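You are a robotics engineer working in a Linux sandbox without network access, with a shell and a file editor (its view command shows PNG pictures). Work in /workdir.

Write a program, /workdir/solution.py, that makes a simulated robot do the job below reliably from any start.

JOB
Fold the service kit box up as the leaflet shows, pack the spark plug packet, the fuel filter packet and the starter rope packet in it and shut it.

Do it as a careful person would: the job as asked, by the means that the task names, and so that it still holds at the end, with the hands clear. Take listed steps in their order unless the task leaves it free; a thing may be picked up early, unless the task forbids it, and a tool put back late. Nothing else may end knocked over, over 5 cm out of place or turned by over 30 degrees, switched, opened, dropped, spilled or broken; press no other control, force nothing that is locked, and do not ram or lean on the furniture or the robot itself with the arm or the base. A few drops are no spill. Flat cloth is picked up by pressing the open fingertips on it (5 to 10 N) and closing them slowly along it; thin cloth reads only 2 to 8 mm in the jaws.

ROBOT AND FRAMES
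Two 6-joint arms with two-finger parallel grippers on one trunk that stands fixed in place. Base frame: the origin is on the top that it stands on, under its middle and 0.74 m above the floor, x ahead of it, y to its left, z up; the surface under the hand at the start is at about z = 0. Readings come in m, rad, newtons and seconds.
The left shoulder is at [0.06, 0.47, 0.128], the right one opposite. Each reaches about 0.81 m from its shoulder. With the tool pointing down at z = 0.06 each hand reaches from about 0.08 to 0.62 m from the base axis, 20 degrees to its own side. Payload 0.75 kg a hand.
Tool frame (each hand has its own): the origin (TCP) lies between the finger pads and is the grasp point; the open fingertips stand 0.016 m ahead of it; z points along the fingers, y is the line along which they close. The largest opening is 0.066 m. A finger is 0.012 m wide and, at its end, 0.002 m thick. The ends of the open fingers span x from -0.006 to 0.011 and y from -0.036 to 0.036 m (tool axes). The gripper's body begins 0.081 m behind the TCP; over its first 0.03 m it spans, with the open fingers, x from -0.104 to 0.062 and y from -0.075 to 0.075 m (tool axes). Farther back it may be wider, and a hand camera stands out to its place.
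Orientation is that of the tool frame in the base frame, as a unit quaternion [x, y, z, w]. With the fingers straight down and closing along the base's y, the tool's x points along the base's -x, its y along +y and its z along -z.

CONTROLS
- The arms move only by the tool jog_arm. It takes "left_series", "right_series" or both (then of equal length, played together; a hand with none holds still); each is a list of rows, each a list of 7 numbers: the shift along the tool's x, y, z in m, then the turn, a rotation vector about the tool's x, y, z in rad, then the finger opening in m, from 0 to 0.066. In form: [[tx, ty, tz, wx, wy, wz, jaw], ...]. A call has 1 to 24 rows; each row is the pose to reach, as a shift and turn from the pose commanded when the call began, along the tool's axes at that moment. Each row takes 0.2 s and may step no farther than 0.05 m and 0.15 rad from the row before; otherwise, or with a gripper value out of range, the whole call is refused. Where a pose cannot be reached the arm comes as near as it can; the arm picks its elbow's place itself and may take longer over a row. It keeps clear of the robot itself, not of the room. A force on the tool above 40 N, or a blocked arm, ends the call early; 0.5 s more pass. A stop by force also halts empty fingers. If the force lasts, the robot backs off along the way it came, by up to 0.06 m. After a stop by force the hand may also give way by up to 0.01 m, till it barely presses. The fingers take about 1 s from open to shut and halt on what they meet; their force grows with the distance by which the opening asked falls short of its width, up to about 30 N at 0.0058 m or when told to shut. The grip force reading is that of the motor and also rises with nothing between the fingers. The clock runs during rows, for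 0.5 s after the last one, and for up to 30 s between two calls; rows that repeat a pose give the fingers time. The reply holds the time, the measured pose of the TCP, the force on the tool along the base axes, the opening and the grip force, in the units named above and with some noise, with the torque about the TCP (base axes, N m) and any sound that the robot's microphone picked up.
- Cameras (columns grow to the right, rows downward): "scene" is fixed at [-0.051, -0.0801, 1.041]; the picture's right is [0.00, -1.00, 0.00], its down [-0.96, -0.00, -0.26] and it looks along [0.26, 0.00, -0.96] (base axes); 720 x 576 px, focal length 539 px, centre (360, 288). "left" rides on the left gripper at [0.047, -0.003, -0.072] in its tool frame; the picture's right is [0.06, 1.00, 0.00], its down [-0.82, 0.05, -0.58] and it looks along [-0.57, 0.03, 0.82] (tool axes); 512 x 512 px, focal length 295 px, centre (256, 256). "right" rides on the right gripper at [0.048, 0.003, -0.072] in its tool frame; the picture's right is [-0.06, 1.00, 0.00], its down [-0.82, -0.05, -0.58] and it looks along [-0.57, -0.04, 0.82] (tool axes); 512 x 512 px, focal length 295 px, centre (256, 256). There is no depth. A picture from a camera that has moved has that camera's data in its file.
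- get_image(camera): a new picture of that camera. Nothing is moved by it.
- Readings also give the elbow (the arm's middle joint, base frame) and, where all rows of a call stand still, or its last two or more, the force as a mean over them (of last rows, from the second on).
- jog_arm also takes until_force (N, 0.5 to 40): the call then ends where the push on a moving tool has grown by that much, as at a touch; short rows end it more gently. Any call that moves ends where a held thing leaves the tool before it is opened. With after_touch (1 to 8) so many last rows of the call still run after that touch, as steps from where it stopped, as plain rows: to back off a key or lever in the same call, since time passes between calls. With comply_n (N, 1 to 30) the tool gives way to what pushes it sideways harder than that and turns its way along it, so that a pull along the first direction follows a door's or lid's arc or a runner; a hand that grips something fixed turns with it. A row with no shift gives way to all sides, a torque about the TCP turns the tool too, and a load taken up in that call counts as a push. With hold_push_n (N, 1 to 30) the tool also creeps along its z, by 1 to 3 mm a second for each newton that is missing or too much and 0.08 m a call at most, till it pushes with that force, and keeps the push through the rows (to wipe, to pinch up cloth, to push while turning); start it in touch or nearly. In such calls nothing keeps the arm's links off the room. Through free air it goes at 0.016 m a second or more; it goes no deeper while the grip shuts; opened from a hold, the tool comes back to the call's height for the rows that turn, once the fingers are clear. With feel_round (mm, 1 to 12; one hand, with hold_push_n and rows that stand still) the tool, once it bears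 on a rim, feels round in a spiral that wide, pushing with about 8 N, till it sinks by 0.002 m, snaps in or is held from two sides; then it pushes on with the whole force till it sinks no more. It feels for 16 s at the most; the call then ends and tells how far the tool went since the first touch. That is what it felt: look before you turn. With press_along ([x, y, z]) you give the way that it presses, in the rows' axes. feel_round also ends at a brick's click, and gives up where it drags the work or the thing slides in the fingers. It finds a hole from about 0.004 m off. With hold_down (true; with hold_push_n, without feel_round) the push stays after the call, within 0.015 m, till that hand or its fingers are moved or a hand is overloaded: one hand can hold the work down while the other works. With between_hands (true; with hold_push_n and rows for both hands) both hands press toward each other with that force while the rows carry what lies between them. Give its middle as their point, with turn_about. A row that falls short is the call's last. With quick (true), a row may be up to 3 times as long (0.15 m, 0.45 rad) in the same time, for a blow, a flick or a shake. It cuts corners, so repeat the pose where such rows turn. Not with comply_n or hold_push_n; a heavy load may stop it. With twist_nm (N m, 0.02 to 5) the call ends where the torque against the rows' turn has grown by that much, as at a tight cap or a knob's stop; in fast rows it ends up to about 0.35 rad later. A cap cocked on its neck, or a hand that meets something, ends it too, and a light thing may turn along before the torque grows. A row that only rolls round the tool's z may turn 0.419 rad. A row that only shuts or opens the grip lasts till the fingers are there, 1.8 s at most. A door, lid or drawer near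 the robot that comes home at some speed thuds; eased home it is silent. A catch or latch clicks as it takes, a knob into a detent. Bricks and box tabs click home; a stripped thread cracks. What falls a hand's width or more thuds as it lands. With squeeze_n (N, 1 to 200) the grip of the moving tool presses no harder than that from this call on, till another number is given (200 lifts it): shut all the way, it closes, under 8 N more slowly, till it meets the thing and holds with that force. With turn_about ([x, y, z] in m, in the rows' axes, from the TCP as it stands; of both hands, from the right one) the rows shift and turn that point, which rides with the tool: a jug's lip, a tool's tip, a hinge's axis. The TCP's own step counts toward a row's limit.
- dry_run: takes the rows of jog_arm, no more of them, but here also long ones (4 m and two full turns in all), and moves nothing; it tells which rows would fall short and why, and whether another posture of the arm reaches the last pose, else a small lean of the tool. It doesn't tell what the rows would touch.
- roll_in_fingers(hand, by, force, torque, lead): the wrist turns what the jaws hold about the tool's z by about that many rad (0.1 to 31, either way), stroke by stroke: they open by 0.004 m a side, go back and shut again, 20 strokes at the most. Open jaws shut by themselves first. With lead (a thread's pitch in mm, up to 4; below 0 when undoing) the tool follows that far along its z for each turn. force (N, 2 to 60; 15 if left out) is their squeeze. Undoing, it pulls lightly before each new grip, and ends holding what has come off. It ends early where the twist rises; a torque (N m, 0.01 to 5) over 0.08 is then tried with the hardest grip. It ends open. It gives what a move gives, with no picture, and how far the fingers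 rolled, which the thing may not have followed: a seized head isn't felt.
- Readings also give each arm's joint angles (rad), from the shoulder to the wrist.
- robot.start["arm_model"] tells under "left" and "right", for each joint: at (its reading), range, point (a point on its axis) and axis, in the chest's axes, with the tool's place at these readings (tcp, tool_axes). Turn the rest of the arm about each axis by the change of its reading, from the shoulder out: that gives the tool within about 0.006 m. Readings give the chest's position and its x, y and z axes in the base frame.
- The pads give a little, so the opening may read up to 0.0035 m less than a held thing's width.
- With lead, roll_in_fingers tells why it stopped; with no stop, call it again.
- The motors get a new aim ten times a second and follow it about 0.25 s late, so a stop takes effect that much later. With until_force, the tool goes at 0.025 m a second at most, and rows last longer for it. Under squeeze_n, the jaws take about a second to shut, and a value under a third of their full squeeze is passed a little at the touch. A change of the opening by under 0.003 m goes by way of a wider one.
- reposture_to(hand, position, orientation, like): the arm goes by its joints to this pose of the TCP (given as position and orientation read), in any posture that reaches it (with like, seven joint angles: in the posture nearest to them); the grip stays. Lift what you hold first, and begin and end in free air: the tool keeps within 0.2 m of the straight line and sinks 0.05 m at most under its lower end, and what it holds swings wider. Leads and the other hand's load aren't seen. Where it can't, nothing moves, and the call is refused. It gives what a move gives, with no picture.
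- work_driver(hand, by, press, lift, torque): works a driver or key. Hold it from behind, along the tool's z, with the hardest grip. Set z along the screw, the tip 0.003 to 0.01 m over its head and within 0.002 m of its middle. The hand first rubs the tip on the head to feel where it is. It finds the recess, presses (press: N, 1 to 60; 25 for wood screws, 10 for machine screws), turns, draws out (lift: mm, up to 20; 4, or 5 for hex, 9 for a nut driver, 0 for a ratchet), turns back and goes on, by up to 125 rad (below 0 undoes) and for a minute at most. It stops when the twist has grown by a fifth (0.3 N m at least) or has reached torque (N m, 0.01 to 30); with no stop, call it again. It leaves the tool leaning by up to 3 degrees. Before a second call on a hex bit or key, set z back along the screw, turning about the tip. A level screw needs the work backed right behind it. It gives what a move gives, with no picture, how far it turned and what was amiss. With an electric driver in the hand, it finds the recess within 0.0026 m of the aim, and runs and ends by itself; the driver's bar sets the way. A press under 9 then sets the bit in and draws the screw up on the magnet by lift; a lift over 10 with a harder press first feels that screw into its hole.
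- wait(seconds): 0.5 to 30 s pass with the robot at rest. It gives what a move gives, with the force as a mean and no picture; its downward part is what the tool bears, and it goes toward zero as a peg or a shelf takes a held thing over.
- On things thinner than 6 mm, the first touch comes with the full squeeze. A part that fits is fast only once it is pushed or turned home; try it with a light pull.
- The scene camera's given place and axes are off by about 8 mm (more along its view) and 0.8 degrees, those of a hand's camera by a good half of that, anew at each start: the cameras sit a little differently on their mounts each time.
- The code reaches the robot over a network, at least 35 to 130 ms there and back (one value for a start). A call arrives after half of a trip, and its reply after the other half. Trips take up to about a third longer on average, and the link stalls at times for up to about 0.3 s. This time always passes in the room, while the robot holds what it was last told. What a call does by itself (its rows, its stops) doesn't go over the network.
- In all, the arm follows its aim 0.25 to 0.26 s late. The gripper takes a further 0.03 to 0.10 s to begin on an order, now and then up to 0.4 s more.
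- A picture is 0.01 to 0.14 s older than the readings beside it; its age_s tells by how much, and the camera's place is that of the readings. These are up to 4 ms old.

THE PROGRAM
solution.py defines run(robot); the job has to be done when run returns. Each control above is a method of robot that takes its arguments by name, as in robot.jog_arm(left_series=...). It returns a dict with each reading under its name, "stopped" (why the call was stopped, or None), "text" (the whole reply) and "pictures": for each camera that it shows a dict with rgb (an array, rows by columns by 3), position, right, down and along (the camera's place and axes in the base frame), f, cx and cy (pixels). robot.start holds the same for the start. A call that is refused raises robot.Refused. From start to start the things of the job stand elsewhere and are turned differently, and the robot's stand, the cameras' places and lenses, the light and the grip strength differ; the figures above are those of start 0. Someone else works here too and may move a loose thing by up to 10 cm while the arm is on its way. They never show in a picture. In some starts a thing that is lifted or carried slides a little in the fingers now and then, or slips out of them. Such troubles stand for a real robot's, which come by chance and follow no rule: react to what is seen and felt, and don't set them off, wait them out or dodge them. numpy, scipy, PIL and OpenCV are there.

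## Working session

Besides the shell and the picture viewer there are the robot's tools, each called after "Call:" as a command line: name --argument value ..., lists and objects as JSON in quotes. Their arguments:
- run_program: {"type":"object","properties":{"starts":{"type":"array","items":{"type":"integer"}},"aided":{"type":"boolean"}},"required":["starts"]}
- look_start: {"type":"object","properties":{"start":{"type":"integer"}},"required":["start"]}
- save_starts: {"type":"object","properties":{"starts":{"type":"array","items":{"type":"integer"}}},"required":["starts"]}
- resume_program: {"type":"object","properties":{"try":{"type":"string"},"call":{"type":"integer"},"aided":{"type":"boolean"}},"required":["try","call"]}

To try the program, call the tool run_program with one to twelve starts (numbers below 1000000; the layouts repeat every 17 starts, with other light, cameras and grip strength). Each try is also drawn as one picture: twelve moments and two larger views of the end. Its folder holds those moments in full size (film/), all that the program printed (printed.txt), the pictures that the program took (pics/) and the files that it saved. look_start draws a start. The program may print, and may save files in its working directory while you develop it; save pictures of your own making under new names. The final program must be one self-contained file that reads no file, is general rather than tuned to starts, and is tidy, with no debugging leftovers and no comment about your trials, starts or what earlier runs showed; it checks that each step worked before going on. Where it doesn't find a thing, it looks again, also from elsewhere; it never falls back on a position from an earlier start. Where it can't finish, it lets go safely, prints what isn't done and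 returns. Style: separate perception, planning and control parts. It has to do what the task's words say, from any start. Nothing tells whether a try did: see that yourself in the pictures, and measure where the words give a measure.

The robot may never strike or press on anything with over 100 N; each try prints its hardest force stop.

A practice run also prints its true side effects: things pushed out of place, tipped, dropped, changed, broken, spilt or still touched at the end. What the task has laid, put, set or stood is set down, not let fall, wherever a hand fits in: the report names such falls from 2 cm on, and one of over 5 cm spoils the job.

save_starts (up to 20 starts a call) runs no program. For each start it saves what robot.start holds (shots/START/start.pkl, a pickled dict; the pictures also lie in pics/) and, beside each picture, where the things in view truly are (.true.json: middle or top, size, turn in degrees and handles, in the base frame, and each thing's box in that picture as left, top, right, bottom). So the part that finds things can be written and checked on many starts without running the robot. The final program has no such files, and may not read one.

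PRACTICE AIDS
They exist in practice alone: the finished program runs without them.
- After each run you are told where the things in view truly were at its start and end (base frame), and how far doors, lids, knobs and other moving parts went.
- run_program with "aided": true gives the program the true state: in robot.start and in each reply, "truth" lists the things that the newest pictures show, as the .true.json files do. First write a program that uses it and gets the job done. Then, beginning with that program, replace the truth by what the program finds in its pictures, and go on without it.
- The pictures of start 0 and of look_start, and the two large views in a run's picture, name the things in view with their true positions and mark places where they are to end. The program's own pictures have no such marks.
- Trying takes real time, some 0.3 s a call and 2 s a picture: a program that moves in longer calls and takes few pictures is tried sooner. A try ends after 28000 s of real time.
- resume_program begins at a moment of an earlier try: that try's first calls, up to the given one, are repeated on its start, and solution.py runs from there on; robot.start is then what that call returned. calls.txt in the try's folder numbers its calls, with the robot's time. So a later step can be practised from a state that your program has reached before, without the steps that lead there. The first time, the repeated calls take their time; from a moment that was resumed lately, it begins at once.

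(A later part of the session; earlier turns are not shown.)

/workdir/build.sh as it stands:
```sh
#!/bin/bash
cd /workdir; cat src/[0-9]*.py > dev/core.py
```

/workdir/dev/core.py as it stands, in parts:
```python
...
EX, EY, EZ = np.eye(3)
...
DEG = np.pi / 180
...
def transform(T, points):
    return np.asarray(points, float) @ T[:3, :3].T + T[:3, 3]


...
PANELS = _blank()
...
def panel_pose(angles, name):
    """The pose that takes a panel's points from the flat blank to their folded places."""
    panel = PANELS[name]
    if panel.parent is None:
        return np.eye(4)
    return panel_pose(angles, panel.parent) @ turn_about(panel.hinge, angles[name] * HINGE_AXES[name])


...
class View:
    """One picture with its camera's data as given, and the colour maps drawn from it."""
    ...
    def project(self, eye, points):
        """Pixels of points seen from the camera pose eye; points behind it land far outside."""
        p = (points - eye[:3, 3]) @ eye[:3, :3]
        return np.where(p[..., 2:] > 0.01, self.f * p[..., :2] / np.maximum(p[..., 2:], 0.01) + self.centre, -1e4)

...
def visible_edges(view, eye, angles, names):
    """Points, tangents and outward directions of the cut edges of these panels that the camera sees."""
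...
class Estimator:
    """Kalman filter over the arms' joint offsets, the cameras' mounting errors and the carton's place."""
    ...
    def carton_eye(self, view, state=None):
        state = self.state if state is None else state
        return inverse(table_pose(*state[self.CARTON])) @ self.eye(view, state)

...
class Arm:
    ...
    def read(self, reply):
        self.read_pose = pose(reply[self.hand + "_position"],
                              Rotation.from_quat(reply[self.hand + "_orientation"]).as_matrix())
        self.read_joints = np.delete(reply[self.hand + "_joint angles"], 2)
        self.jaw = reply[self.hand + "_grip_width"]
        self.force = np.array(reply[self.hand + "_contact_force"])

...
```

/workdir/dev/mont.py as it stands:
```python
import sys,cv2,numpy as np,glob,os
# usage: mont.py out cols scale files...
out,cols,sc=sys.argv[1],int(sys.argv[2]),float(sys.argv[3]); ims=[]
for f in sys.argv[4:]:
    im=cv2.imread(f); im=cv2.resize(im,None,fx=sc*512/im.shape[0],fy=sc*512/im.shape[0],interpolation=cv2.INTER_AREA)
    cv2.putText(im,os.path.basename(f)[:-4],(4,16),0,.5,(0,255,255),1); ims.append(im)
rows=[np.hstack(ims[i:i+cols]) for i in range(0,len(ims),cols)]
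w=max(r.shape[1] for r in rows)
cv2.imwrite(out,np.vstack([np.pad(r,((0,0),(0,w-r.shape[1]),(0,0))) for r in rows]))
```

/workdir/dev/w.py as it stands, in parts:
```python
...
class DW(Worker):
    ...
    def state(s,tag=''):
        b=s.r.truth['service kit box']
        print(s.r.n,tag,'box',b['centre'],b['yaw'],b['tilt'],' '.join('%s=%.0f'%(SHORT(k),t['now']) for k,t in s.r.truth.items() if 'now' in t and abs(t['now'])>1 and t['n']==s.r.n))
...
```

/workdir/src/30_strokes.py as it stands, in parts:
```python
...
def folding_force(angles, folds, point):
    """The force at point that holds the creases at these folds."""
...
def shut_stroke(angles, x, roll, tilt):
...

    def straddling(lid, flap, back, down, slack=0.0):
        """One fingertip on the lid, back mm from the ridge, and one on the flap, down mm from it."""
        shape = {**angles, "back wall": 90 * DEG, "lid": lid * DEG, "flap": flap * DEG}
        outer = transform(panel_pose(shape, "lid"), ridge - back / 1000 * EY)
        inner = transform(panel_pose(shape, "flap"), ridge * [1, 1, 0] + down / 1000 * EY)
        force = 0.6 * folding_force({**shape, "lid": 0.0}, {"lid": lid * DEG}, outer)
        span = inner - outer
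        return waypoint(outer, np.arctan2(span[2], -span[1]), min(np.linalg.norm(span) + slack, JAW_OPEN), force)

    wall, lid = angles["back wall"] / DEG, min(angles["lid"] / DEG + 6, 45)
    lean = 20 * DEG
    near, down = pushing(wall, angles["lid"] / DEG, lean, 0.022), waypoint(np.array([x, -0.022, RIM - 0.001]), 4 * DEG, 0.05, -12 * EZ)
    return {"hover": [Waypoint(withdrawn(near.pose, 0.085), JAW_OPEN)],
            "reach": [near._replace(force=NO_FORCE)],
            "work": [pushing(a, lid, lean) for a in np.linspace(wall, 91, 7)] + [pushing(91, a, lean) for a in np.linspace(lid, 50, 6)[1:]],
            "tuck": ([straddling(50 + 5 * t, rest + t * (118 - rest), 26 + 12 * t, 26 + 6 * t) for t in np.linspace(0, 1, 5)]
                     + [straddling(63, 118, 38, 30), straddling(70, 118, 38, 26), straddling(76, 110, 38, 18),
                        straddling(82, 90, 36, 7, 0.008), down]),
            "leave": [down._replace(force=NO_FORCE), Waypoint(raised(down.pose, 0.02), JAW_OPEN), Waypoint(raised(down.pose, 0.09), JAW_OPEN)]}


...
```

Call:
resume_program --try "060_start4" --call 445 --aided true

```text
start 4: the program crashed; ended at 914 s after 34 calls; force stops 1, the hardest at 51 N; side effects: kit box roll is still touched; picture: runs/063_start4/film.png
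truly, at the start (base frame, m): service kit box middle [0.214, -0.144, 0.002], turned -38.0 degrees; spark plug packet middle [0.087, 0.098, 0.01], turned 172.0 degrees; service kit box inside top [0.215, -0.143, 0.003], turned -38.0 degrees; fuel filter packet middle [0.237, 0.162, 0.01], turned 120.0 degrees; starter rope packet middle [0.677, 0.152, 0.009], turned 20.0 degrees; service kit box right back ear middle [0.36, -0.153, 0.002], turned to 0.0 degrees (shut 90.0, open 0.0); service kit box right side middle [0.308, -0.219, 0.002], turned to 0.0 degrees (shut 90.0, open 0.0); box leaflet middle [0.549, -0.132, 0.133], turned -105.0 degrees; service kit box right lid wing middle [0.404, -0.081, 0.002], turned to 0.0 degrees (shut 90.0, open 0.0); service kit box lid flap middle [0.363, 0.044, 0.002], turned to 0.0 degrees (shut 90.0, open 0.0); service kit box right front ear middle [0.253, -0.287, 0.002], turned to -0.0 degrees (shut 90.0, open 0.0); service kit box back wall middle [0.267, -0.077, 0.002], turned to -0.0 degrees (shut 90.0, open 0.0); service kit box left lid wing middle [0.232, 0.055, 0.002], turned to 0.0 degrees (shut 90.0, open 0.0); service kit box lid middle [0.316, -0.015, 0.002], turned to -0.0 degrees (shut 90.0, open 0.0); service kit box front wall middle [0.16, -0.211, 0.002], turned to -0.0 degrees (shut 90.0, open 0.0); service kit box wall top middle [0.144, -0.232, 0.002], turned to -0.0 degrees (shut 90.0, open 0.0)
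truly, at the end (base frame, m): service kit box middle [0.16, -0.078, 0.002], turned -130.0 degrees; spark plug packet middle [0.087, 0.098, 0.01], turned 172.0 degrees; service kit box inside top [0.161, -0.079, 0.003], turned -130.0 degrees; fuel filter packet middle [0.237, 0.162, 0.01], turned 120.0 degrees; starter rope packet middle [0.677, 0.152, 0.009], turned 20.0 degrees; service kit box lid flap middle [0.123, -0.048, 0.066], turned to 90.0 degrees (shut 90.0, open 0.0); service kit box left front ear middle [0.158, 0.011, 0.025], turned to 89.6 degrees (shut 90.0, open 0.0); service kit box wall top middle [0.115, -0.041, 0.048], turned to 94.4 degrees (shut 90.0, open 0.0); service kit box lid middle [0.169, -0.086, 0.067], turned to 76.0 degrees (shut 90.0, open 0.0); service kit box left lid wing middle [0.222, -0.01, 0.051], turned to 90.0 degrees (shut 90.0, open 0.0); service kit box left side middle [0.222, -0.004, 0.025], turned to 89.7 degrees (shut 90.0, open 0.0); service kit box inner wall middle [0.118, -0.043, 0.025], turned to 84.7 degrees (shut 90.0, open 0.0); service kit box front wall middle [0.113, -0.039, 0.025], turned to 89.4 degrees (shut 90.0, open 0.0); service kit box right lid wing middle [0.104, -0.151, 0.051], turned to 89.6 degrees (shut 90.0, open 0.0); service kit box right side middle [0.098, -0.152, 0.025], turned to 89.7 degrees (shut 90.0, open 0.0); service kit box back wall middle [0.209, -0.119, 0.025], turned to 85.3 degrees (shut 90.0, open 0.0)
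truly, parts that move: service kit box right back ear turns from 90 (shut) to 0 (open) degrees: 0 at the start, 0 to 90 on the way, 90 at the end; service kit box right side turns from 90 (shut) to 0 (open) degrees: 0 at the start, 0 to 89.7 on the way, 89.7 at the end; service kit box right lid wing turns from 90 (shut) to 0 (open) degrees: 0 at the start, 0 to 91.2 on the way, 89.6 at the end; service kit box lid flap turns from 90 (shut) to 0 (open) degrees: 0 at the start, 0 to 96.4 on the way, 90 at the end; service kit box right front ear turns from 90 (shut) to 0 (open) degrees: -0 at the start, -0 to -0 on the way, -0 at the end; service kit box back wall turns from 90 (shut) to 0 (open) degrees: -0 at the start, -0 to 90.5 on the way, 85.3 at the end; service kit box left lid wing turns from 90 (shut) to 0 (open) degrees: 0 at the start, 0 to 91.5 on the way, 90 at the end; service kit box lid turns from 90 (shut) to 0 (open) degrees: -0 at the start, -0.6 to 76 on the way, 76 at the end
=65 FW=90 WT=90 IW=89 LFE=90 LS=89
472   err [ 1.8 -5.4  1.2] f [1. 2. 2.] |F|12 w 40.0 hold [-2.  1. -1.] |F|24 box [0.159, -0.078, 0.002] -130.0 0 RS=89 RLW=90 LF=95 BW=84 LLW=90 lid=70 FW=90 WT=90 IW=89 LFE=90 LS=89
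474   err [ 1.7 -4.6  1.6] f [-0.  1.  2.] |F|14 w 38.9 hold [-2.  1. -1.] |F|24 box [0.16, -0.078, 0.002] -130.0 0 RS=89 RLW=90 LF=94 BW=85 LLW=90 lid=75 FW=90 WT=90 IW=89 LFE=90 LS=89
476   err [ 0.6 -1.3  7.1] f [ -2.  -0. -10.] |F|14 w 39.8 hold [-2.  0. -1.] |F|25 box [0.16, -0.078, 0.002] -130.0 0 RS=89 RLW=90 LF=90 BW=85 LLW=90 lid=76 FW=90 WT=91 IW=89 LFE=90 LS=89
478   err [-0.   3.8 13.9] f [ -5.  -5. -19.] |F|17 w 48.7 hold [-2.  0. -1.] |F|24 box [0.16, -0.078, 0.002] -130.0 0 RS=89 RLW=90 LF=90 BW=85 LLW=90 lid=76 FW=90 WT=91 IW=88 LFE=90 LS=89
   [479] STOP stopped in row 3 (right hand): the force on the tool passed its limit at 51 N (the readings are from after the stop); the commanded pose is now the measured one
Traceback (most recent call last):
  File "solution.py", line 15, in run
    d.do(shut_step,'lid'); d.snap(); d.let_go()
    ~~~~^^^^^^^^^^^^^^^^^
  File "/workdir/dev/w.py", line 44, in do
    s.perform(ch.step,st); s.look(st.hand,False)
    ~~~~~~~~~^^^^^^^^^^^^
  File "/workdir/dev/core.py", line 1547, in perform
    getattr(self, "_" + step.kind)(hand, legs)
    ~~~~~~~~~~~~~~~~~~~~~~~~~~~~~~^^^^^^^^^^^^
  File "solution.py", line 10, in _shut
    s.play(hand,[p],0.005,onward=True); s.note(hand,p)
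    ~~~~~~^^^^^^^^^^^^^^^^^^^^^^^^^^^^
  File "/workdir/dev/core.py", line 1509, in play
    self.servo.move(hand, placed(self.carton, waypoints), step, 0.14, braced=braced, **options)
    ~~~~~~~~~~~~~~~^^^^^^^^^^^^^^^^^^^^^^^^^^^^^^^^^^^^^^^^^^^^^^^^^^^^^^^^^^^^^^^^^^^^^^^^^^^^
  File "/workdir/dev/core.py", line 1447, in move
    self.follow(paths, free, onward, **options)
    ~~~~~~~~~~~^^^^^^^^^^^^^^^^^^^^^^^^^^^^^^^^
  File "/workdir/dev/core.py", line 1421, in follow
    self._play(targets, options)
    ~~~~~~~~~~^^^^^^^^^^^^^^^^^^
  File "/workdir/dev/core.py", line 1413, in _play
    raise Trouble("the arm %s" % stop)
core.Trouble: the arm stopped in row 3 (right hand): the force on the tool passed its limit at 51 N (the readings are from after the stop); the commanded pose is now the measured one
```

```bash
cd /workdir && grep -v refit runs/063_start4/printed.txt | cut -c1-200 | sed -n 3,12p;  python dev/mont.py v/m.png 4 0.62 $(ls runs/063_start4/c*.png | tail -8)
```

```text
458   err [-0.7 -0.7  0.5] f [-2. -2. -4.] |F|12 w 65.9 hold [-2.  1. -1.] |F|27 box [0.16, -0.078, 0.002] -130.0 0 RBE=90 RLW=91 LF=50 BW=90 LLW=92 lid=7 FW=91 WT=90 LFE=91 LS=89 LBE=90
460   err [ 0.3 -0.8  0.7] f [-2. -5. -7.] |F|8 w 66.0 hold [-2.  0. -1.] |F|25 box [0.159, -0.078, 0.002] -131.0 1 RS=89 RLW=91 LF=50 BW=90 LLW=92 lid=50 FW=90 WT=90 LFE=90 LS=89 LBE=90
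SNAP 460 
462   err [ 1.2 -2.8  0.8] f [ 0.  0. -3.] |F|12 w 48.9 hold [-2.  1. -1.] |F|23 box [0.158, -0.078, 0.002] -131.0 0 RS=89 RLW=91 LF=50 BW=90 LLW=92 lid=49 FW=90 WT=90 LFE=90 LS=89 LBE=90
464   err [ 0.9 -3.1  0.9] f [ 1.  1. -1.] |F|12 w 49.0 hold [-2.  1. -1.] |F|24 box [0.158, -0.078, 0.002] -131.0 0 RS=89 RLW=91 LF=62 BW=90 LLW=92 lid=52 FW=90 WT=90 LFE=90 LS=89 LBE=90
466   err [ 1.2 -4.5  1.7] f [1. 2. 1.] |F|11 w 49.4 hold [-2.  1. -1.] |F|24 box [0.158, -0.078, 0.002] -131.0 0 RS=89 RLW=91 LF=73 BW=90 LLW=92 lid=54 FW=90 WT=90 LFE=90 LS=89 LBE=90
468   err [ 1.4 -5.   1.6] f [1. 2. 3.] |F|12 w 45.6 hold [-2.  1. -1.] |F|24 box [0.158, -0.078, 0.002] -131.0 0 RS=89 RLW=91 LF=80 LLW=92 lid=63 FW=90 WT=90 IW=89 LFE=90 LS=89 LBE=89
470   err [ 1.1 -6.4  1.8] f [1. 2. 3.] |F|10 w 36.3 hold [-2.  1. -1.] |F|24 box [0.159, -0.078, 0.002] -130.0 0 RS=89 RLW=91 LF=95 BW=83 LLW=91 lid=65 FW=90 WT=90 IW=89 LFE=90 LS=89
472   err [ 1.8 -5.4  1.2] f [1. 2. 2.] |F|12 w 40.0 hold [-2.  1. -1.] |F|24 box [0.159, -0.078, 0.002] -130.0 0 RS=89 RLW=90 LF=95 BW=84 LLW=90 lid=70 FW=90 WT=90 IW=89 LFE=90 LS=89
474   err [ 1.7 -4.6  1.6] f [-0.  1.  2.] |F|14 w 38.9 hold [-2.  1. -1.] |F|24 box [0.16, -0.078, 0.002] -130.0 0 RS=89 RLW=90 LF=94 BW=85 LLW=90 lid=75 FW=90 WT=90 IW=89 LFE=90 LS=89
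```

View /workdir/v/m.png

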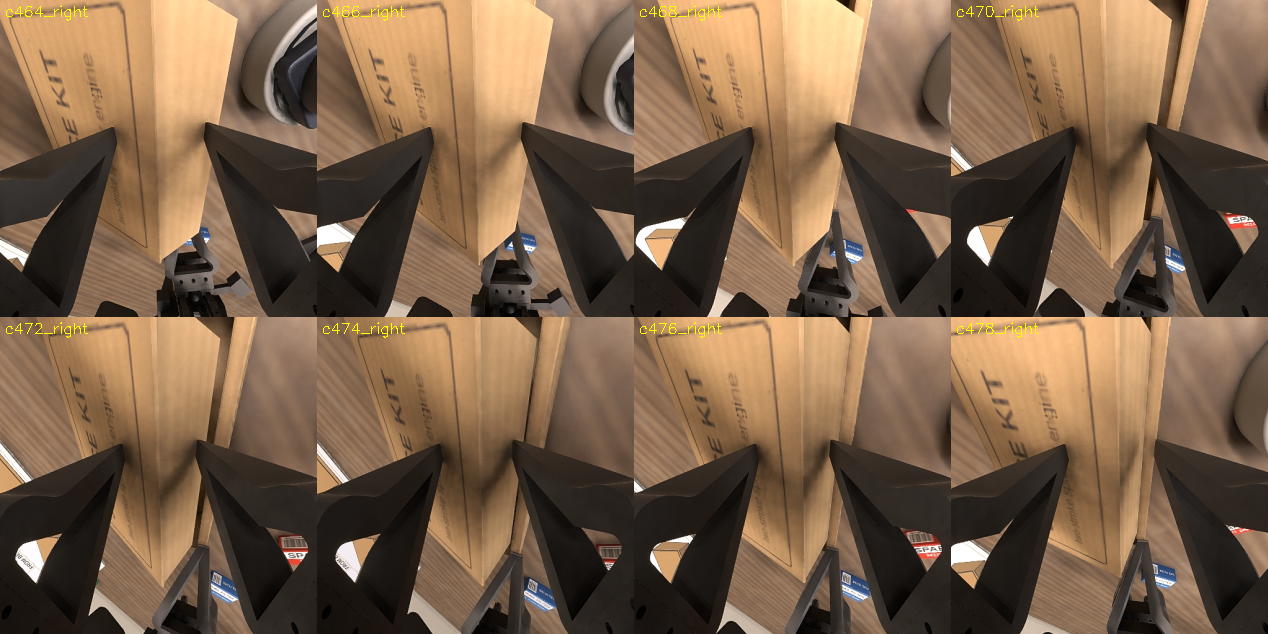

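```bash
cd /workdir && python - <<'E'
s=open('src/30_strokes.py').read()
a=s.index('    def straddling('); b=s.index('        span = inner - outer')
s=s[:a]+'''    def straddling(wall, lid, flap, back, down, push=0.0, slack=0.0):
        """One fingertip on the lid, back mm from the ridge, and one on the flap, down mm from it."""
        shape = {**angles, "back wall": wall * DEG, "lid": lid * DEG, "flap": flap * DEG}
        outer = transform(panel_pose(shape, "lid"), ridge - back / 1000 * EY)
        inner = transform(panel_pose(shape, "flap"), ridge * [1, 1, 0] + down / 1000 * EY)
        force = 0.6 * folding_force({**shape, "lid": 0.0}, {"lid": lid * DEG}, outer) + push * EY
'''+s[b:]
a=s.index('            "tuck": ('); b=s.index('            "leave": [down._replace')
s=s[:a]+'''            "tuck": ([straddling(90 - 6 * t, 50 + 12 * t, rest + t * (116 - rest), 26 + 12 * t, 26 + 5 * t, 4 * t) for t in np.linspace(0, 1, 5)]
                     + [straddling(84, 70, 116, 38, 30, 4), straddling(84, 76, 114, 38, 28, 4), straddling(85, 81, 106, 38, 18, 3),
                        straddling(87, 85, 90, 36, 7, 0, 0.008), down]),
'''+s[b:]
open('src/30_strokes.py','w').write(s)
E
./build.sh; python /tmp/t.py | grep -E "^(lid|pair)"
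```

```text
lid 36 4 0.315 0.0
pair [1.4 1.4 1.4 1.4 1.4 1.4 1.4 1.4 1.4 1.4 1.3 1.3 1.5 1.3 1.5 1.5 1.3 1.5 1.3 1.5 1.5 1.5 1.3 1.5 1.3 1.3 1.5 1.3 1.5 1.3]
```

Call:
resume_program --try "060_start4" --call 445 --aided true

```text
start 4: the program ran to its end; ended at 962 s after 43 calls; force stops 0; side effects: none; picture: runs/064_start4/film.png
truly, at the start (base frame, m): service kit box middle [0.214, -0.144, 0.002], turned -38.0 degrees; spark plug packet middle [0.087, 0.098, 0.01], turned 172.0 degrees; service kit box inside top [0.215, -0.143, 0.003], turned -38.0 degrees; fuel filter packet middle [0.237, 0.162, 0.01], turned 120.0 degrees; starter rope packet middle [0.677, 0.152, 0.009], turned 20.0 degrees; service kit box right back ear middle [0.36, -0.153, 0.002], turned to 0.0 degrees (shut 90.0, open 0.0); service kit box right side middle [0.308, -0.219, 0.002], turned to 0.0 degrees (shut 90.0, open 0.0); box leaflet middle [0.549, -0.132, 0.133], turned -105.0 degrees; service kit box right lid wing middle [0.404, -0.081, 0.002], turned to 0.0 degrees (shut 90.0, open 0.0); service kit box lid flap middle [0.363, 0.044, 0.002], turned to 0.0 degrees (shut 90.0, open 0.0); service kit box right front ear middle [0.253, -0.287, 0.002], turned to -0.0 degrees (shut 90.0, open 0.0); service kit box back wall middle [0.267, -0.077, 0.002], turned to -0.0 degrees (shut 90.0, open 0.0); service kit box left lid wing middle [0.232, 0.055, 0.002], turned to 0.0 degrees (shut 90.0, open 0.0); service kit box lid middle [0.316, -0.015, 0.002], turned to -0.0 degrees (shut 90.0, open 0.0); service kit box front wall middle [0.16, -0.211, 0.002], turned to -0.0 degrees (shut 90.0, open 0.0); service kit box wall top middle [0.144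, -0.232, 0.002], turned to -0.0 degrees (shut 90.0, open 0.0)
truly, at the end (base frame, m): service kit box middle [0.163, -0.079, 0.002], turned -128.0 degrees; spark plug packet middle [0.087, 0.098, 0.01], turned 172.0 degrees; service kit box inside top [0.164, -0.08, 0.003], turned -128.0 degrees; fuel filter packet middle [0.237, 0.162, 0.01], turned 120.0 degrees; starter rope packet middle [0.677, 0.152, 0.009], turned 20.0 degrees; service kit box left front ear middle [0.158, 0.01, 0.025], turned to 89.6 degrees (shut 90.0, open 0.0); service kit box left side middle [0.222, -0.003, 0.025], turned to 89.6 degrees (shut 90.0, open 0.0); service kit box wall top middle [0.117, -0.043, 0.048], turned to 92.0 degrees (shut 90.0, open 0.0); service kit box lid middle [0.167, -0.082, 0.045], turned to 94.0 degrees (shut 90.0, open 0.0); service kit box inner wall middle [0.12, -0.045, 0.025], turned to 87.9 degrees (shut 90.0, open 0.0); service kit box front wall middle [0.114, -0.04, 0.025], turned to 89.4 degrees (shut 90.0, open 0.0); service kit box lid flap middle [0.123, -0.047, 0.023], turned to 85.1 degrees (shut 90.0, open 0.0); service kit box right side middle [0.103, -0.155, 0.025], turned to 89.6 degrees (shut 90.0, open 0.0); service kit box back wall middle [0.211, -0.117, 0.025], turned to 89.3 degrees (shut 90.0, open 0.0); service kit box right back ear middle [0.165, -0.17, 0.025], turned to 89.5 degrees (shut 90.0, open 0.0); red spray tip middle [0.18, 0.35, 0.008], turned -83.0 degrees
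truly, parts that move: service kit box right back ear turns from 90 (shut) to 0 (open) degrees: 0 at the start, 0 to 90.8 on the way, 89.5 at the end; service kit box right side turns from 90 (shut) to 0 (open) degrees: 0 at the start, 0 to 89.6 on the way, 89.6 at the end; service kit box right lid wing turns from 90 (shut) to 0 (open) degrees: 0 at the start, 0 to 91.2 on the way, 89.4 at the end; service kit box lid flap turns from 90 (shut) to 0 (open) degrees: 0 at the start, 0 to 107.8 on the way, 85.1 at the end; service kit box right front ear turns from 90 (shut) to 0 (open) degrees: -0 at the start, -0 to -0 on the way, -0 at the end; service kit box back wall turns from 90 (shut) to 0 (open) degrees: -0 at the start, -0 to 90.6 on the way, 89.3 at the end; service kit box left lid wing turns from 90 (shut) to 0 (open) degrees: 0 at the start, 0 to 91.5 on the way, 89.8 at the end; service kit box lid turns from 90 (shut) to 0 (open) degrees: -0 at the start, -0.6 to 94 on the way, 94 at the end
5 box [0.158, -0.078, 0.002] -131.0 1 RS=89 LF=50 BW=90 LLW=92 lid=50 FW=90 WT=90 IW=89 LFE=91 LS=89 LBE=90
SNAP 462 
464   err [ 1.2 -3.2  0.2] f [ 1.  1. -2.] |F|14 w 49.3 hold [-0. -0. -1.] |F|26 box [0.158, -0.078, 0.002] -131.0 0 RS=89 LF=50 BW=90 LLW=92 lid=49 FW=90 WT=90 IW=89 LFE=90 LS=89 LBE=90
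466   err [ 0.6 -3.2  0.8] f [ 1.  2. -1.] |F|12 w 49.4 hold [-0. -0. -1.] |F|24 box [0.158, -0.078, 0.002] -131.0 0 RS=89 LF=66 BW=90 LLW=92 lid=51 FW=90 WT=90 IW=89 LFE=90 LS=89 LBE=90
468   err [ 0.8 -2.2  1.2] f [ 0.  2. -0.] |F|12 w 49.4 hold [-0. -0. -1.] |F|25 box [0.158, -0.078, 0.002] -131.0 0 RS=89 LF=78 BW=87 LLW=92 lid=57 FW=90 WT=90 IW=89 LFE=90 LS=89 LBE=89
470   err [ 0.9 -1.3  1.1] f [0. 2. 2.] |F|10 w 45.8 hold [-0. -1. -1.] |F|25 box [0.158, -0.078, 0.002] -131.0 0 RBE=89 RS=89 LF=91 BW=82 LLW=91 lid=64 FW=89 WT=90 IW=89 LFE=90 LS=89
472   err [ 0.9 -0.9  1.6] f [1. 3. 1.] |F|11 w 41.1 hold [-0. -1. -1.] |F|24 box [0.162, -0.079, 0.002] -129.0 0 RBE=89 RS=89 LF=106 BW=82 LLW=91 lid=64 FW=89 WT=90 IW=89 LFE=90 LS=89 LBE=89
474   err [ 0.5 -0.2  1.7] f [-1.  2.  1.] |F|12 w 41.4 hold [-0. -1. -1.] |F|24 box [0.162, -0.079, 0.002] -129.0 0 RBE=89 RS=89 LF=107 BW=84 LLW=90 lid=69 FW=89 WT=90 IW=89 LFE=90 LS=89 LBE=89
476   err [0.5 0.9 1.5] f [-1.  1. -3.] |F|11 w 41.0 hold [-0. -1. -1.] |F|24 box [0.163, -0.079, 0.002] -128.0 0 RBE=89 RS=89 LF=108 BW=85 LLW=90 lid=73 FW=89 WT=91 IW=89 LFE=90 LS=89 LBE=89
478   err [-0.4  3.9 -0.2] f [-1.  0. -7.] |F|14 w 42.4 hold [-0. -1. -1.] |F|24 box [0.163, -0.079, 0.002] -128.0 0 RBE=89 RS=89 LF=107 BW=88 LLW=90 lid=77 FW=89 WT=91 IW=88 LFE=90 LS=89 LBE=89
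480   err [-0.2  2.2 -0.1] f [-1. -2. -7.] |F|13 w 47.5 hold [-0. -2. -1.] |F|24 box [0.163, -0.079, 0.002] -128.0 1 RBE=90 RS=89 LF=95 BW=90 LLW=90 lid=82 FW=89 WT=91 IW=88 LFE=90 LS=89 LBE=90
482   err [ 2.   4.9 -2.8] f [-1. -2. -8.] |F|4 w 50.3 hold [-0. -1. -1.] |F|24 box [0.163, -0.079, 0.002] -128.0 0 RBE=91 RS=90 LF=86 BW=90 LLW=90 lid=93 FW=89 WT=92 IW=88 LFE=90 LS=90 LBE=91
SNAP 482 down
484 look box [0.163, -0.079, 0.002] -128.0 0 RS=90 RLW=89 LF=85 LLW=90 lid=94 FW=90 WT=92 IW=88 LFE=90 LS=90 LBE=90
SNAP 484 
486  box [0.163, -0.079, 0.002] -128.0 0 RS=90 RLW=89 LF=85 LLW=90 lid=94 FW=89 WT=92 IW=88 LFE=90 LS=90 LBE=90
487  box [0.163, -0.079, 0.002] -128.0 0 RS=90 RLW=89 LF=85 LLW=90 lid=94 FW=89 WT=92 IW=88 LFE=90 LS=90 LBE=90
488  box [0.163, -0.079, 0.002] -128.0 0 RS=90 RLW=89 LF=85 LLW=90 lid=94 FW=89 WT=92 IW=88 LFE=90 LS=90 LBE=90
```

View /workdir/runs/064_start4/film.png

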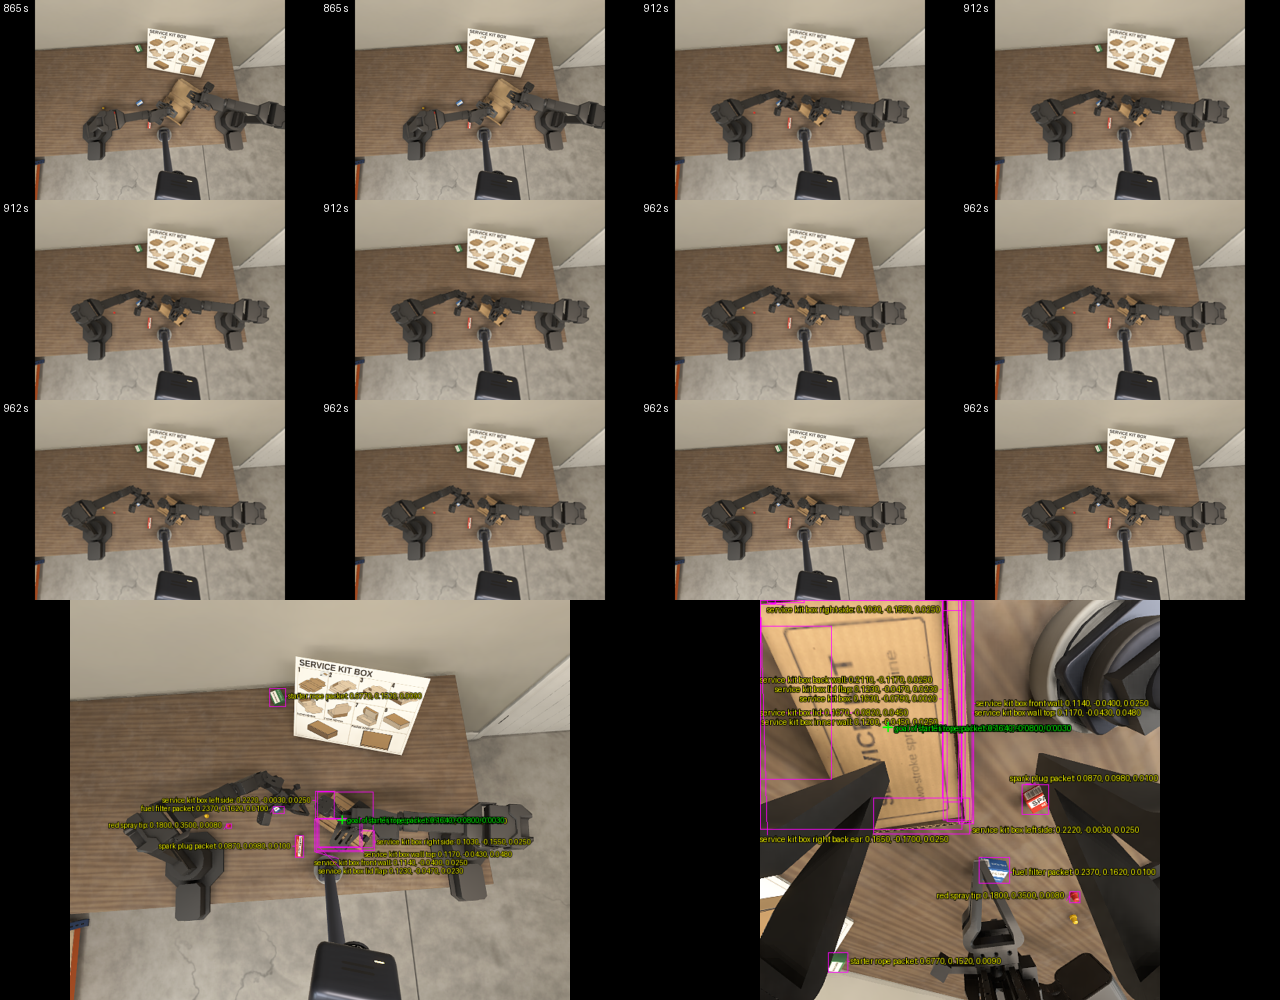

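```bash
cd /workdir
grep -v refit runs/064_start4/printed.txt | grep -i -E "heard|STOP"
```

```text
(no output)
```

```bash
cd /workdir && ls runs/*/v*.pkl | wc -l; ls runs/*/v*.pkl | sed 's/.*_//' | sort | uniq -c; for r in 043 044 045 048 050 052 056 060 064; do echo $r $(ls runs/${r}_start4/v*.pkl | sed 's/.*\/v//;s/_.*//' | tr '\n' ' '); done; du -sh runs; cat > dev/vv.py <<'E'
import sys,pickle,glob; sys.path.insert(0,'/workdir/dev')
from core import *
np.set_printoptions(precision=1,suppress=True,linewidth=220)
def load(f):
    d=pickle.load(open(f,'rb')); v=d['v']; g=v['given']
    pic=dict(rgb=v['rgb'],position=g[:3,3],right=g[:3,0],down=g[:3,1],along=g[:3,2],f=v['f'],cx=v['centre'][0]+.5,cy=v['centre'][1]+.5)
    view=View(v['camera'],pic,v['joints'],v['tool'],v['jaw']); E=Estimator()
    n=len(d['E']['state']); E.state[:n]=d['E']['state']; E.covariance[:n,:n]=d['E']['covariance']
    b=d['truth']['service kit box']
    return view,E,d['ang'],np.array([*b['centre'][:2],b['yaw']*DEG]),d
def find(run,n): return glob.glob('/workdir/runs/%s*/v%03d_*.pkl'%(run,n))[0]
E
cat > /tmp/o.py <<'E'
from vv import *
ims=[]
for a in sys.argv[1:]:
    r,n=a.split(':'); view,E,ang,place,d=load(find(r,int(n))); E.state[30:33]=place
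    eye=E.carton_eye(view); p,_,_=visible_edges(view,eye,ang,PANELS)
    im=cv2.resize(view.rgb[:,:,::-1],None,fx=1.3,fy=1.3,interpolation=cv2.INTER_CUBIC)
    for q in view.project(eye,p): cv2.circle(im,tuple(((q+.5)*1.3-.5).round().astype(int)),1,(255,0,0),-1)
    cv2.putText(im,a,(5,15),0,.5,(0,255,255)); ims.append(im)
cv2.imwrite('/workdir/v/m.png',np.vstack([np.hstack(ims[i:i+3]) for i in range(0,len(ims),3)]))
E
```

```text
756
    149 left.pkl
    595 right.pkl
     12 scene.pkl
043 065 068 070 072 074 076 082 087 090 092 094 097 100 102 104 106 108
044 113 118 123 126 128 133 136 140 145 148 153 158 161 164 169 172 176 181 183 188 191 197 200 202 204
045 210 216 219 221 223 225 227 233 239 242 244
048 273 276 278 280 282 284 289 294 297 299 301 303 306 308 313 318 321 323 325 327 330 332 337 342 345 347 349 351 354 356
050 291 296 299 301 303 305 308 310 314 319 322 324 326 331 336 339 341 346 351 354 356 358 361 364 366
052 370 375 378 380 382 386 391 394 396
056 407 412 416 419 423 428 432 437 439 445 450 453 459 464 467 469 471 473 475 477 479 481 483 485 487 489
060 400 405 409 412 416 421 424 429 432 437 442 445 450 455 458 464 467 469 471 473 475 477 479 481 483 485 487 489
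064 452 457 460 462 464 466 468 470 472 474 476 478 480 482 484
1.5G	runs
```

```bash
cd /workdir && PYTHONPATH=dev python /tmp/o.py 043:076 043:108 044:172 045:227 050:366 060:445 2>&1 | tail -3;  PYTHONPATH=dev python /tmp/o.py 043:076 043:108 044:172 045:233 050:366 060:445
```

```text
  File "/workdir/dev/core.py", line 5, in <module>
    import cv2
ModuleNotFoundError: No module named 'cv2'Traceback (most recent call last):
  File "/tmp/o.py", line 1, in <module>
    from vv import *
  File "/workdir/dev/vv.py", line 2, in <module>
    from core import *
  File "/workdir/dev/core.py", line 5, in <module>
    import cv2
ModuleNotFoundError: No module named 'cv2'
```

View /workdir/v/m.png

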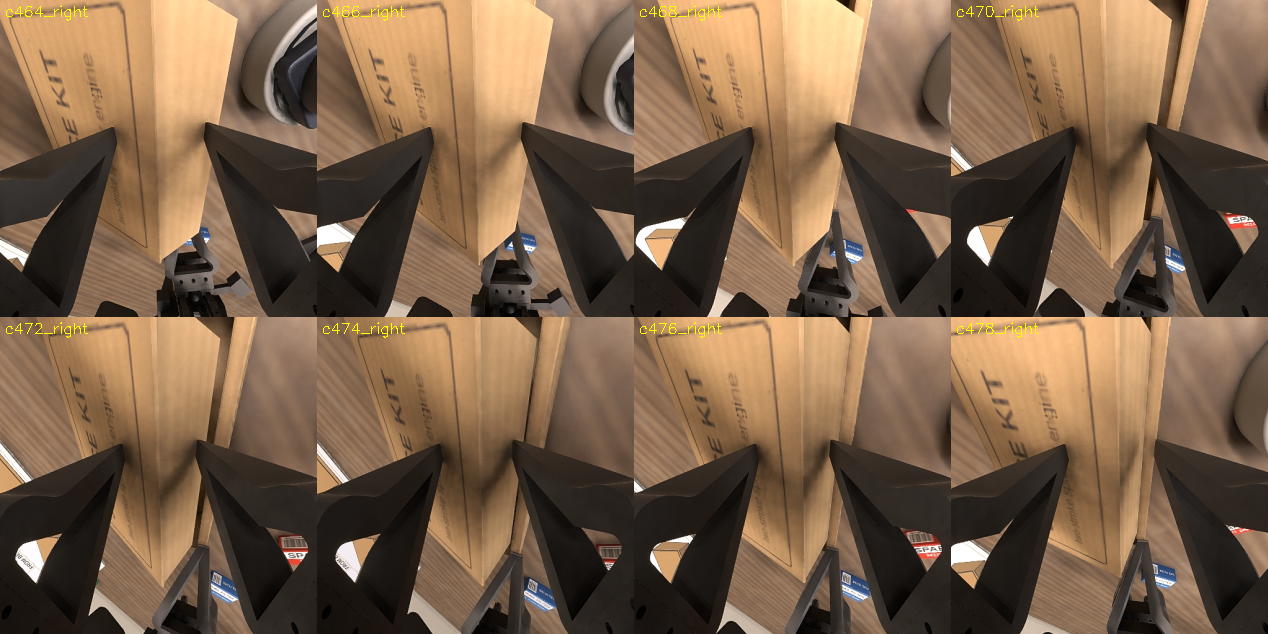

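```bash
cd /workdir && cp /tmp/o.py dev/o.py && python dev/o.py 043:076 043:108 044:172 045:233 050:366 060:445
```

```text
(no output)
```

View /workdir/v/m.png

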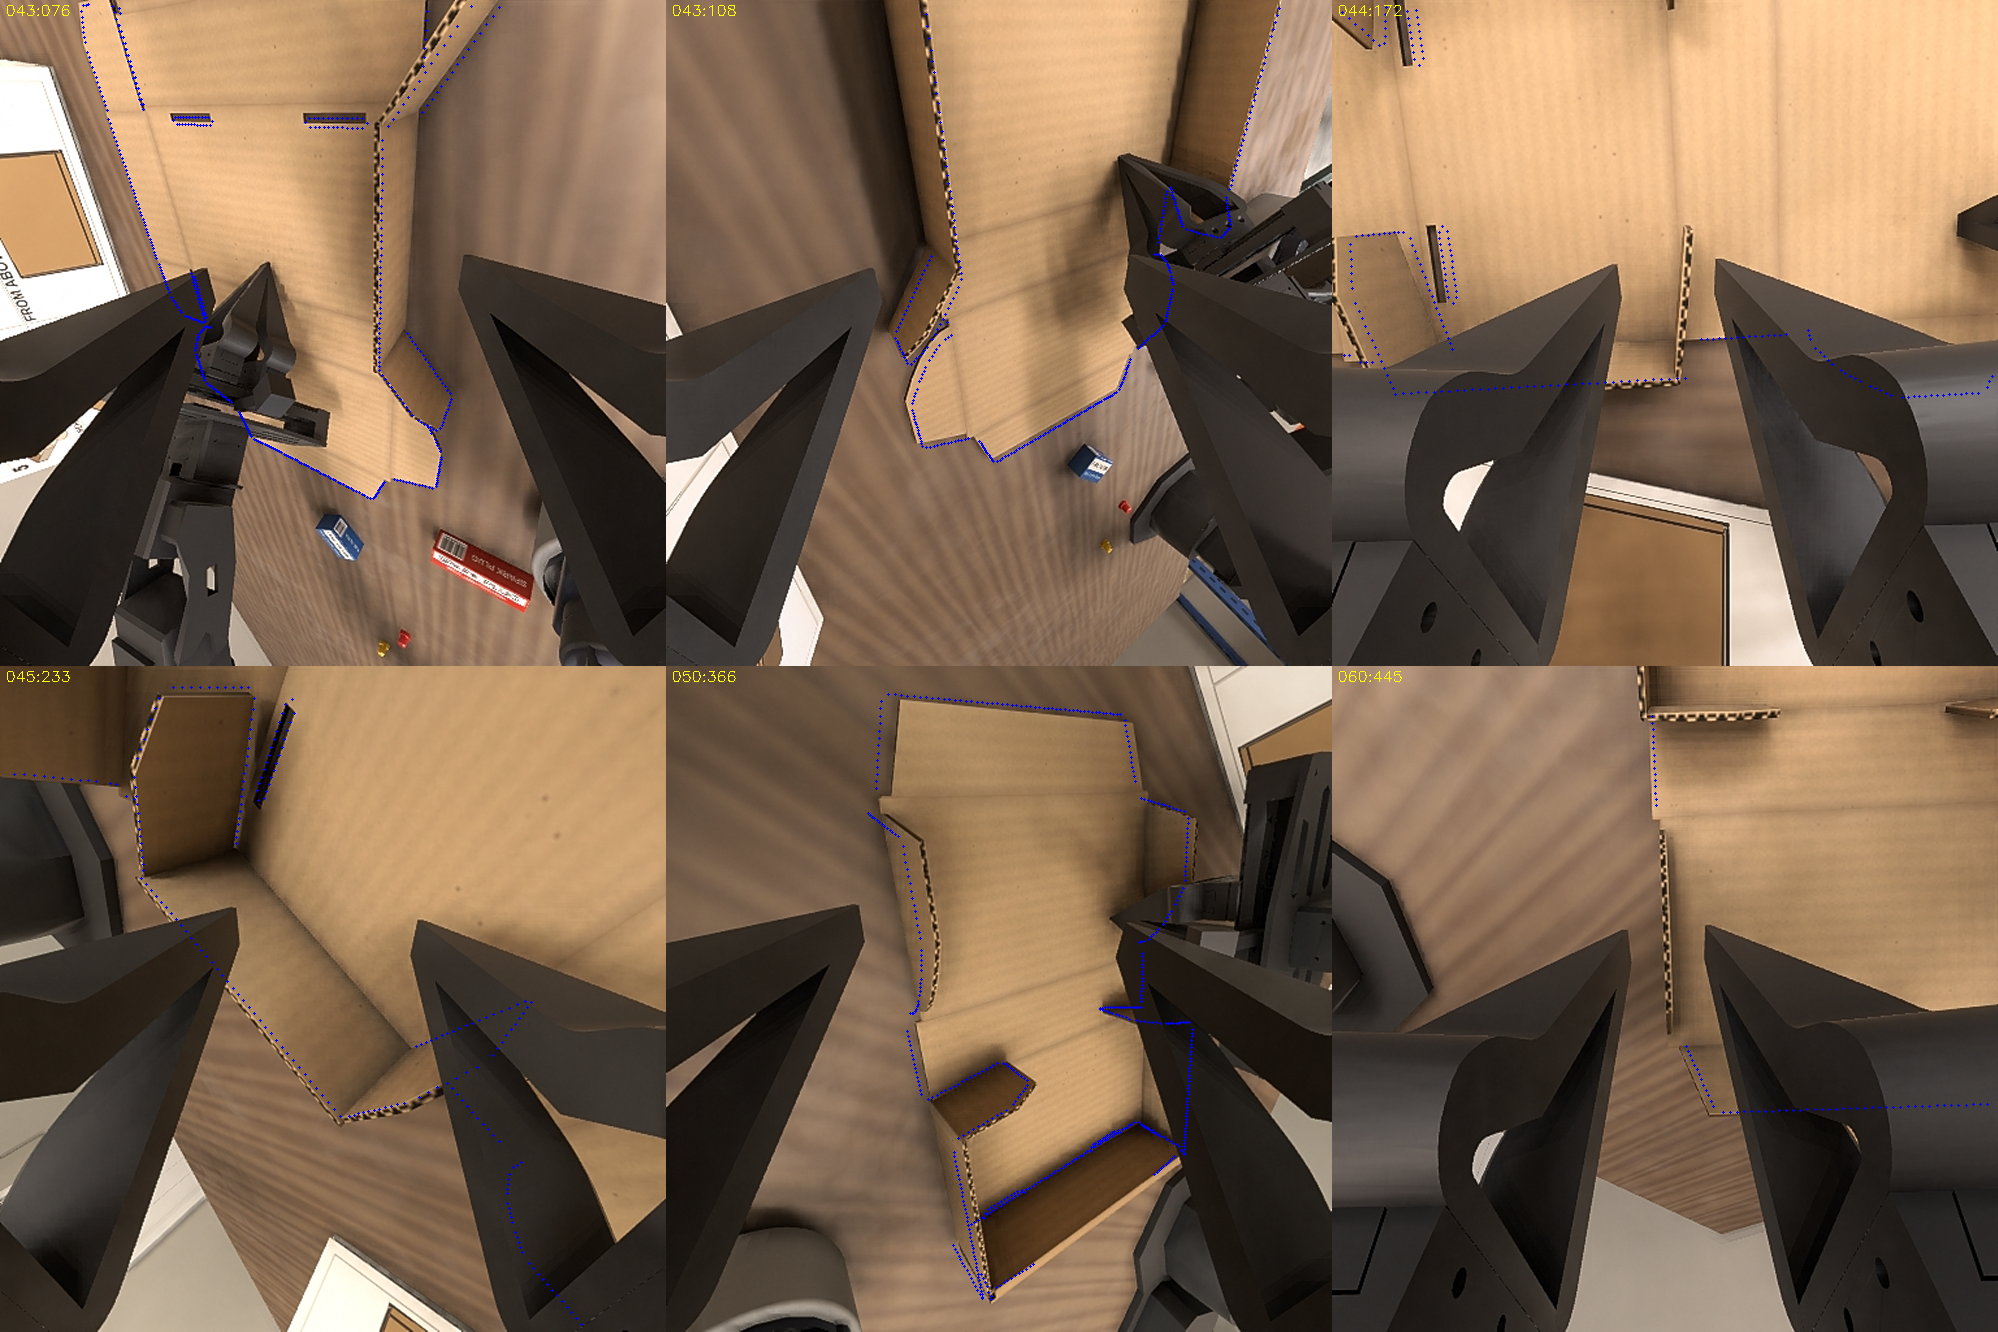

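```bash
cd /workdir && cat > /tmp/e.py <<'E'
import sys; sys.path.insert(0,'/workdir/dev')
from vv import *
def edges(rgb):
    r,g,b=np.moveaxis(np.log(cv2.GaussianBlur(rgb.astype(np.float32),(0,0),.7)+15),2,0)
    F=np.dstack([(r+g)/2,2*(g-b)])
    dx,dy=(cv2.Sobel(F,-1,*o)/8 for o in((1,0),(0,1)))
    z=np.zeros_like(dx[...,:1])
    return cv2.Canny(*(np.int16(np.dstack([d,z])*1000) for d in(dx,dy)),22,45,L2gradient=True)
ims=[]
for a in ['043:076','044:172','045:233','050:366','064:484','056:453']:
    r,n=a.split(':'); view,E,ang,place,d=load(find(r,int(n))); im=view.rgb[:,:,::-1].copy(); im[edges(view.rgb)>0]=(255,255,0); ims.append(im)
for n in(0,5,9):
    rgb=pickle.load(open('/workdir/shots/%d/start.pkl'%n,'rb'))['pictures']['scene']['rgb']; im=rgb[:,:,::-1].copy(); im[edges(rgb)>0]=(255,255,0); ims.append(im[40:552,150:662])
cv2.imwrite('/workdir/v/m.png',np.vstack([np.hstack(ims[i:i+3]) for i in range(0,len(ims),3)]))
E
python /tmp/e.py
```

```text
(no output)
```

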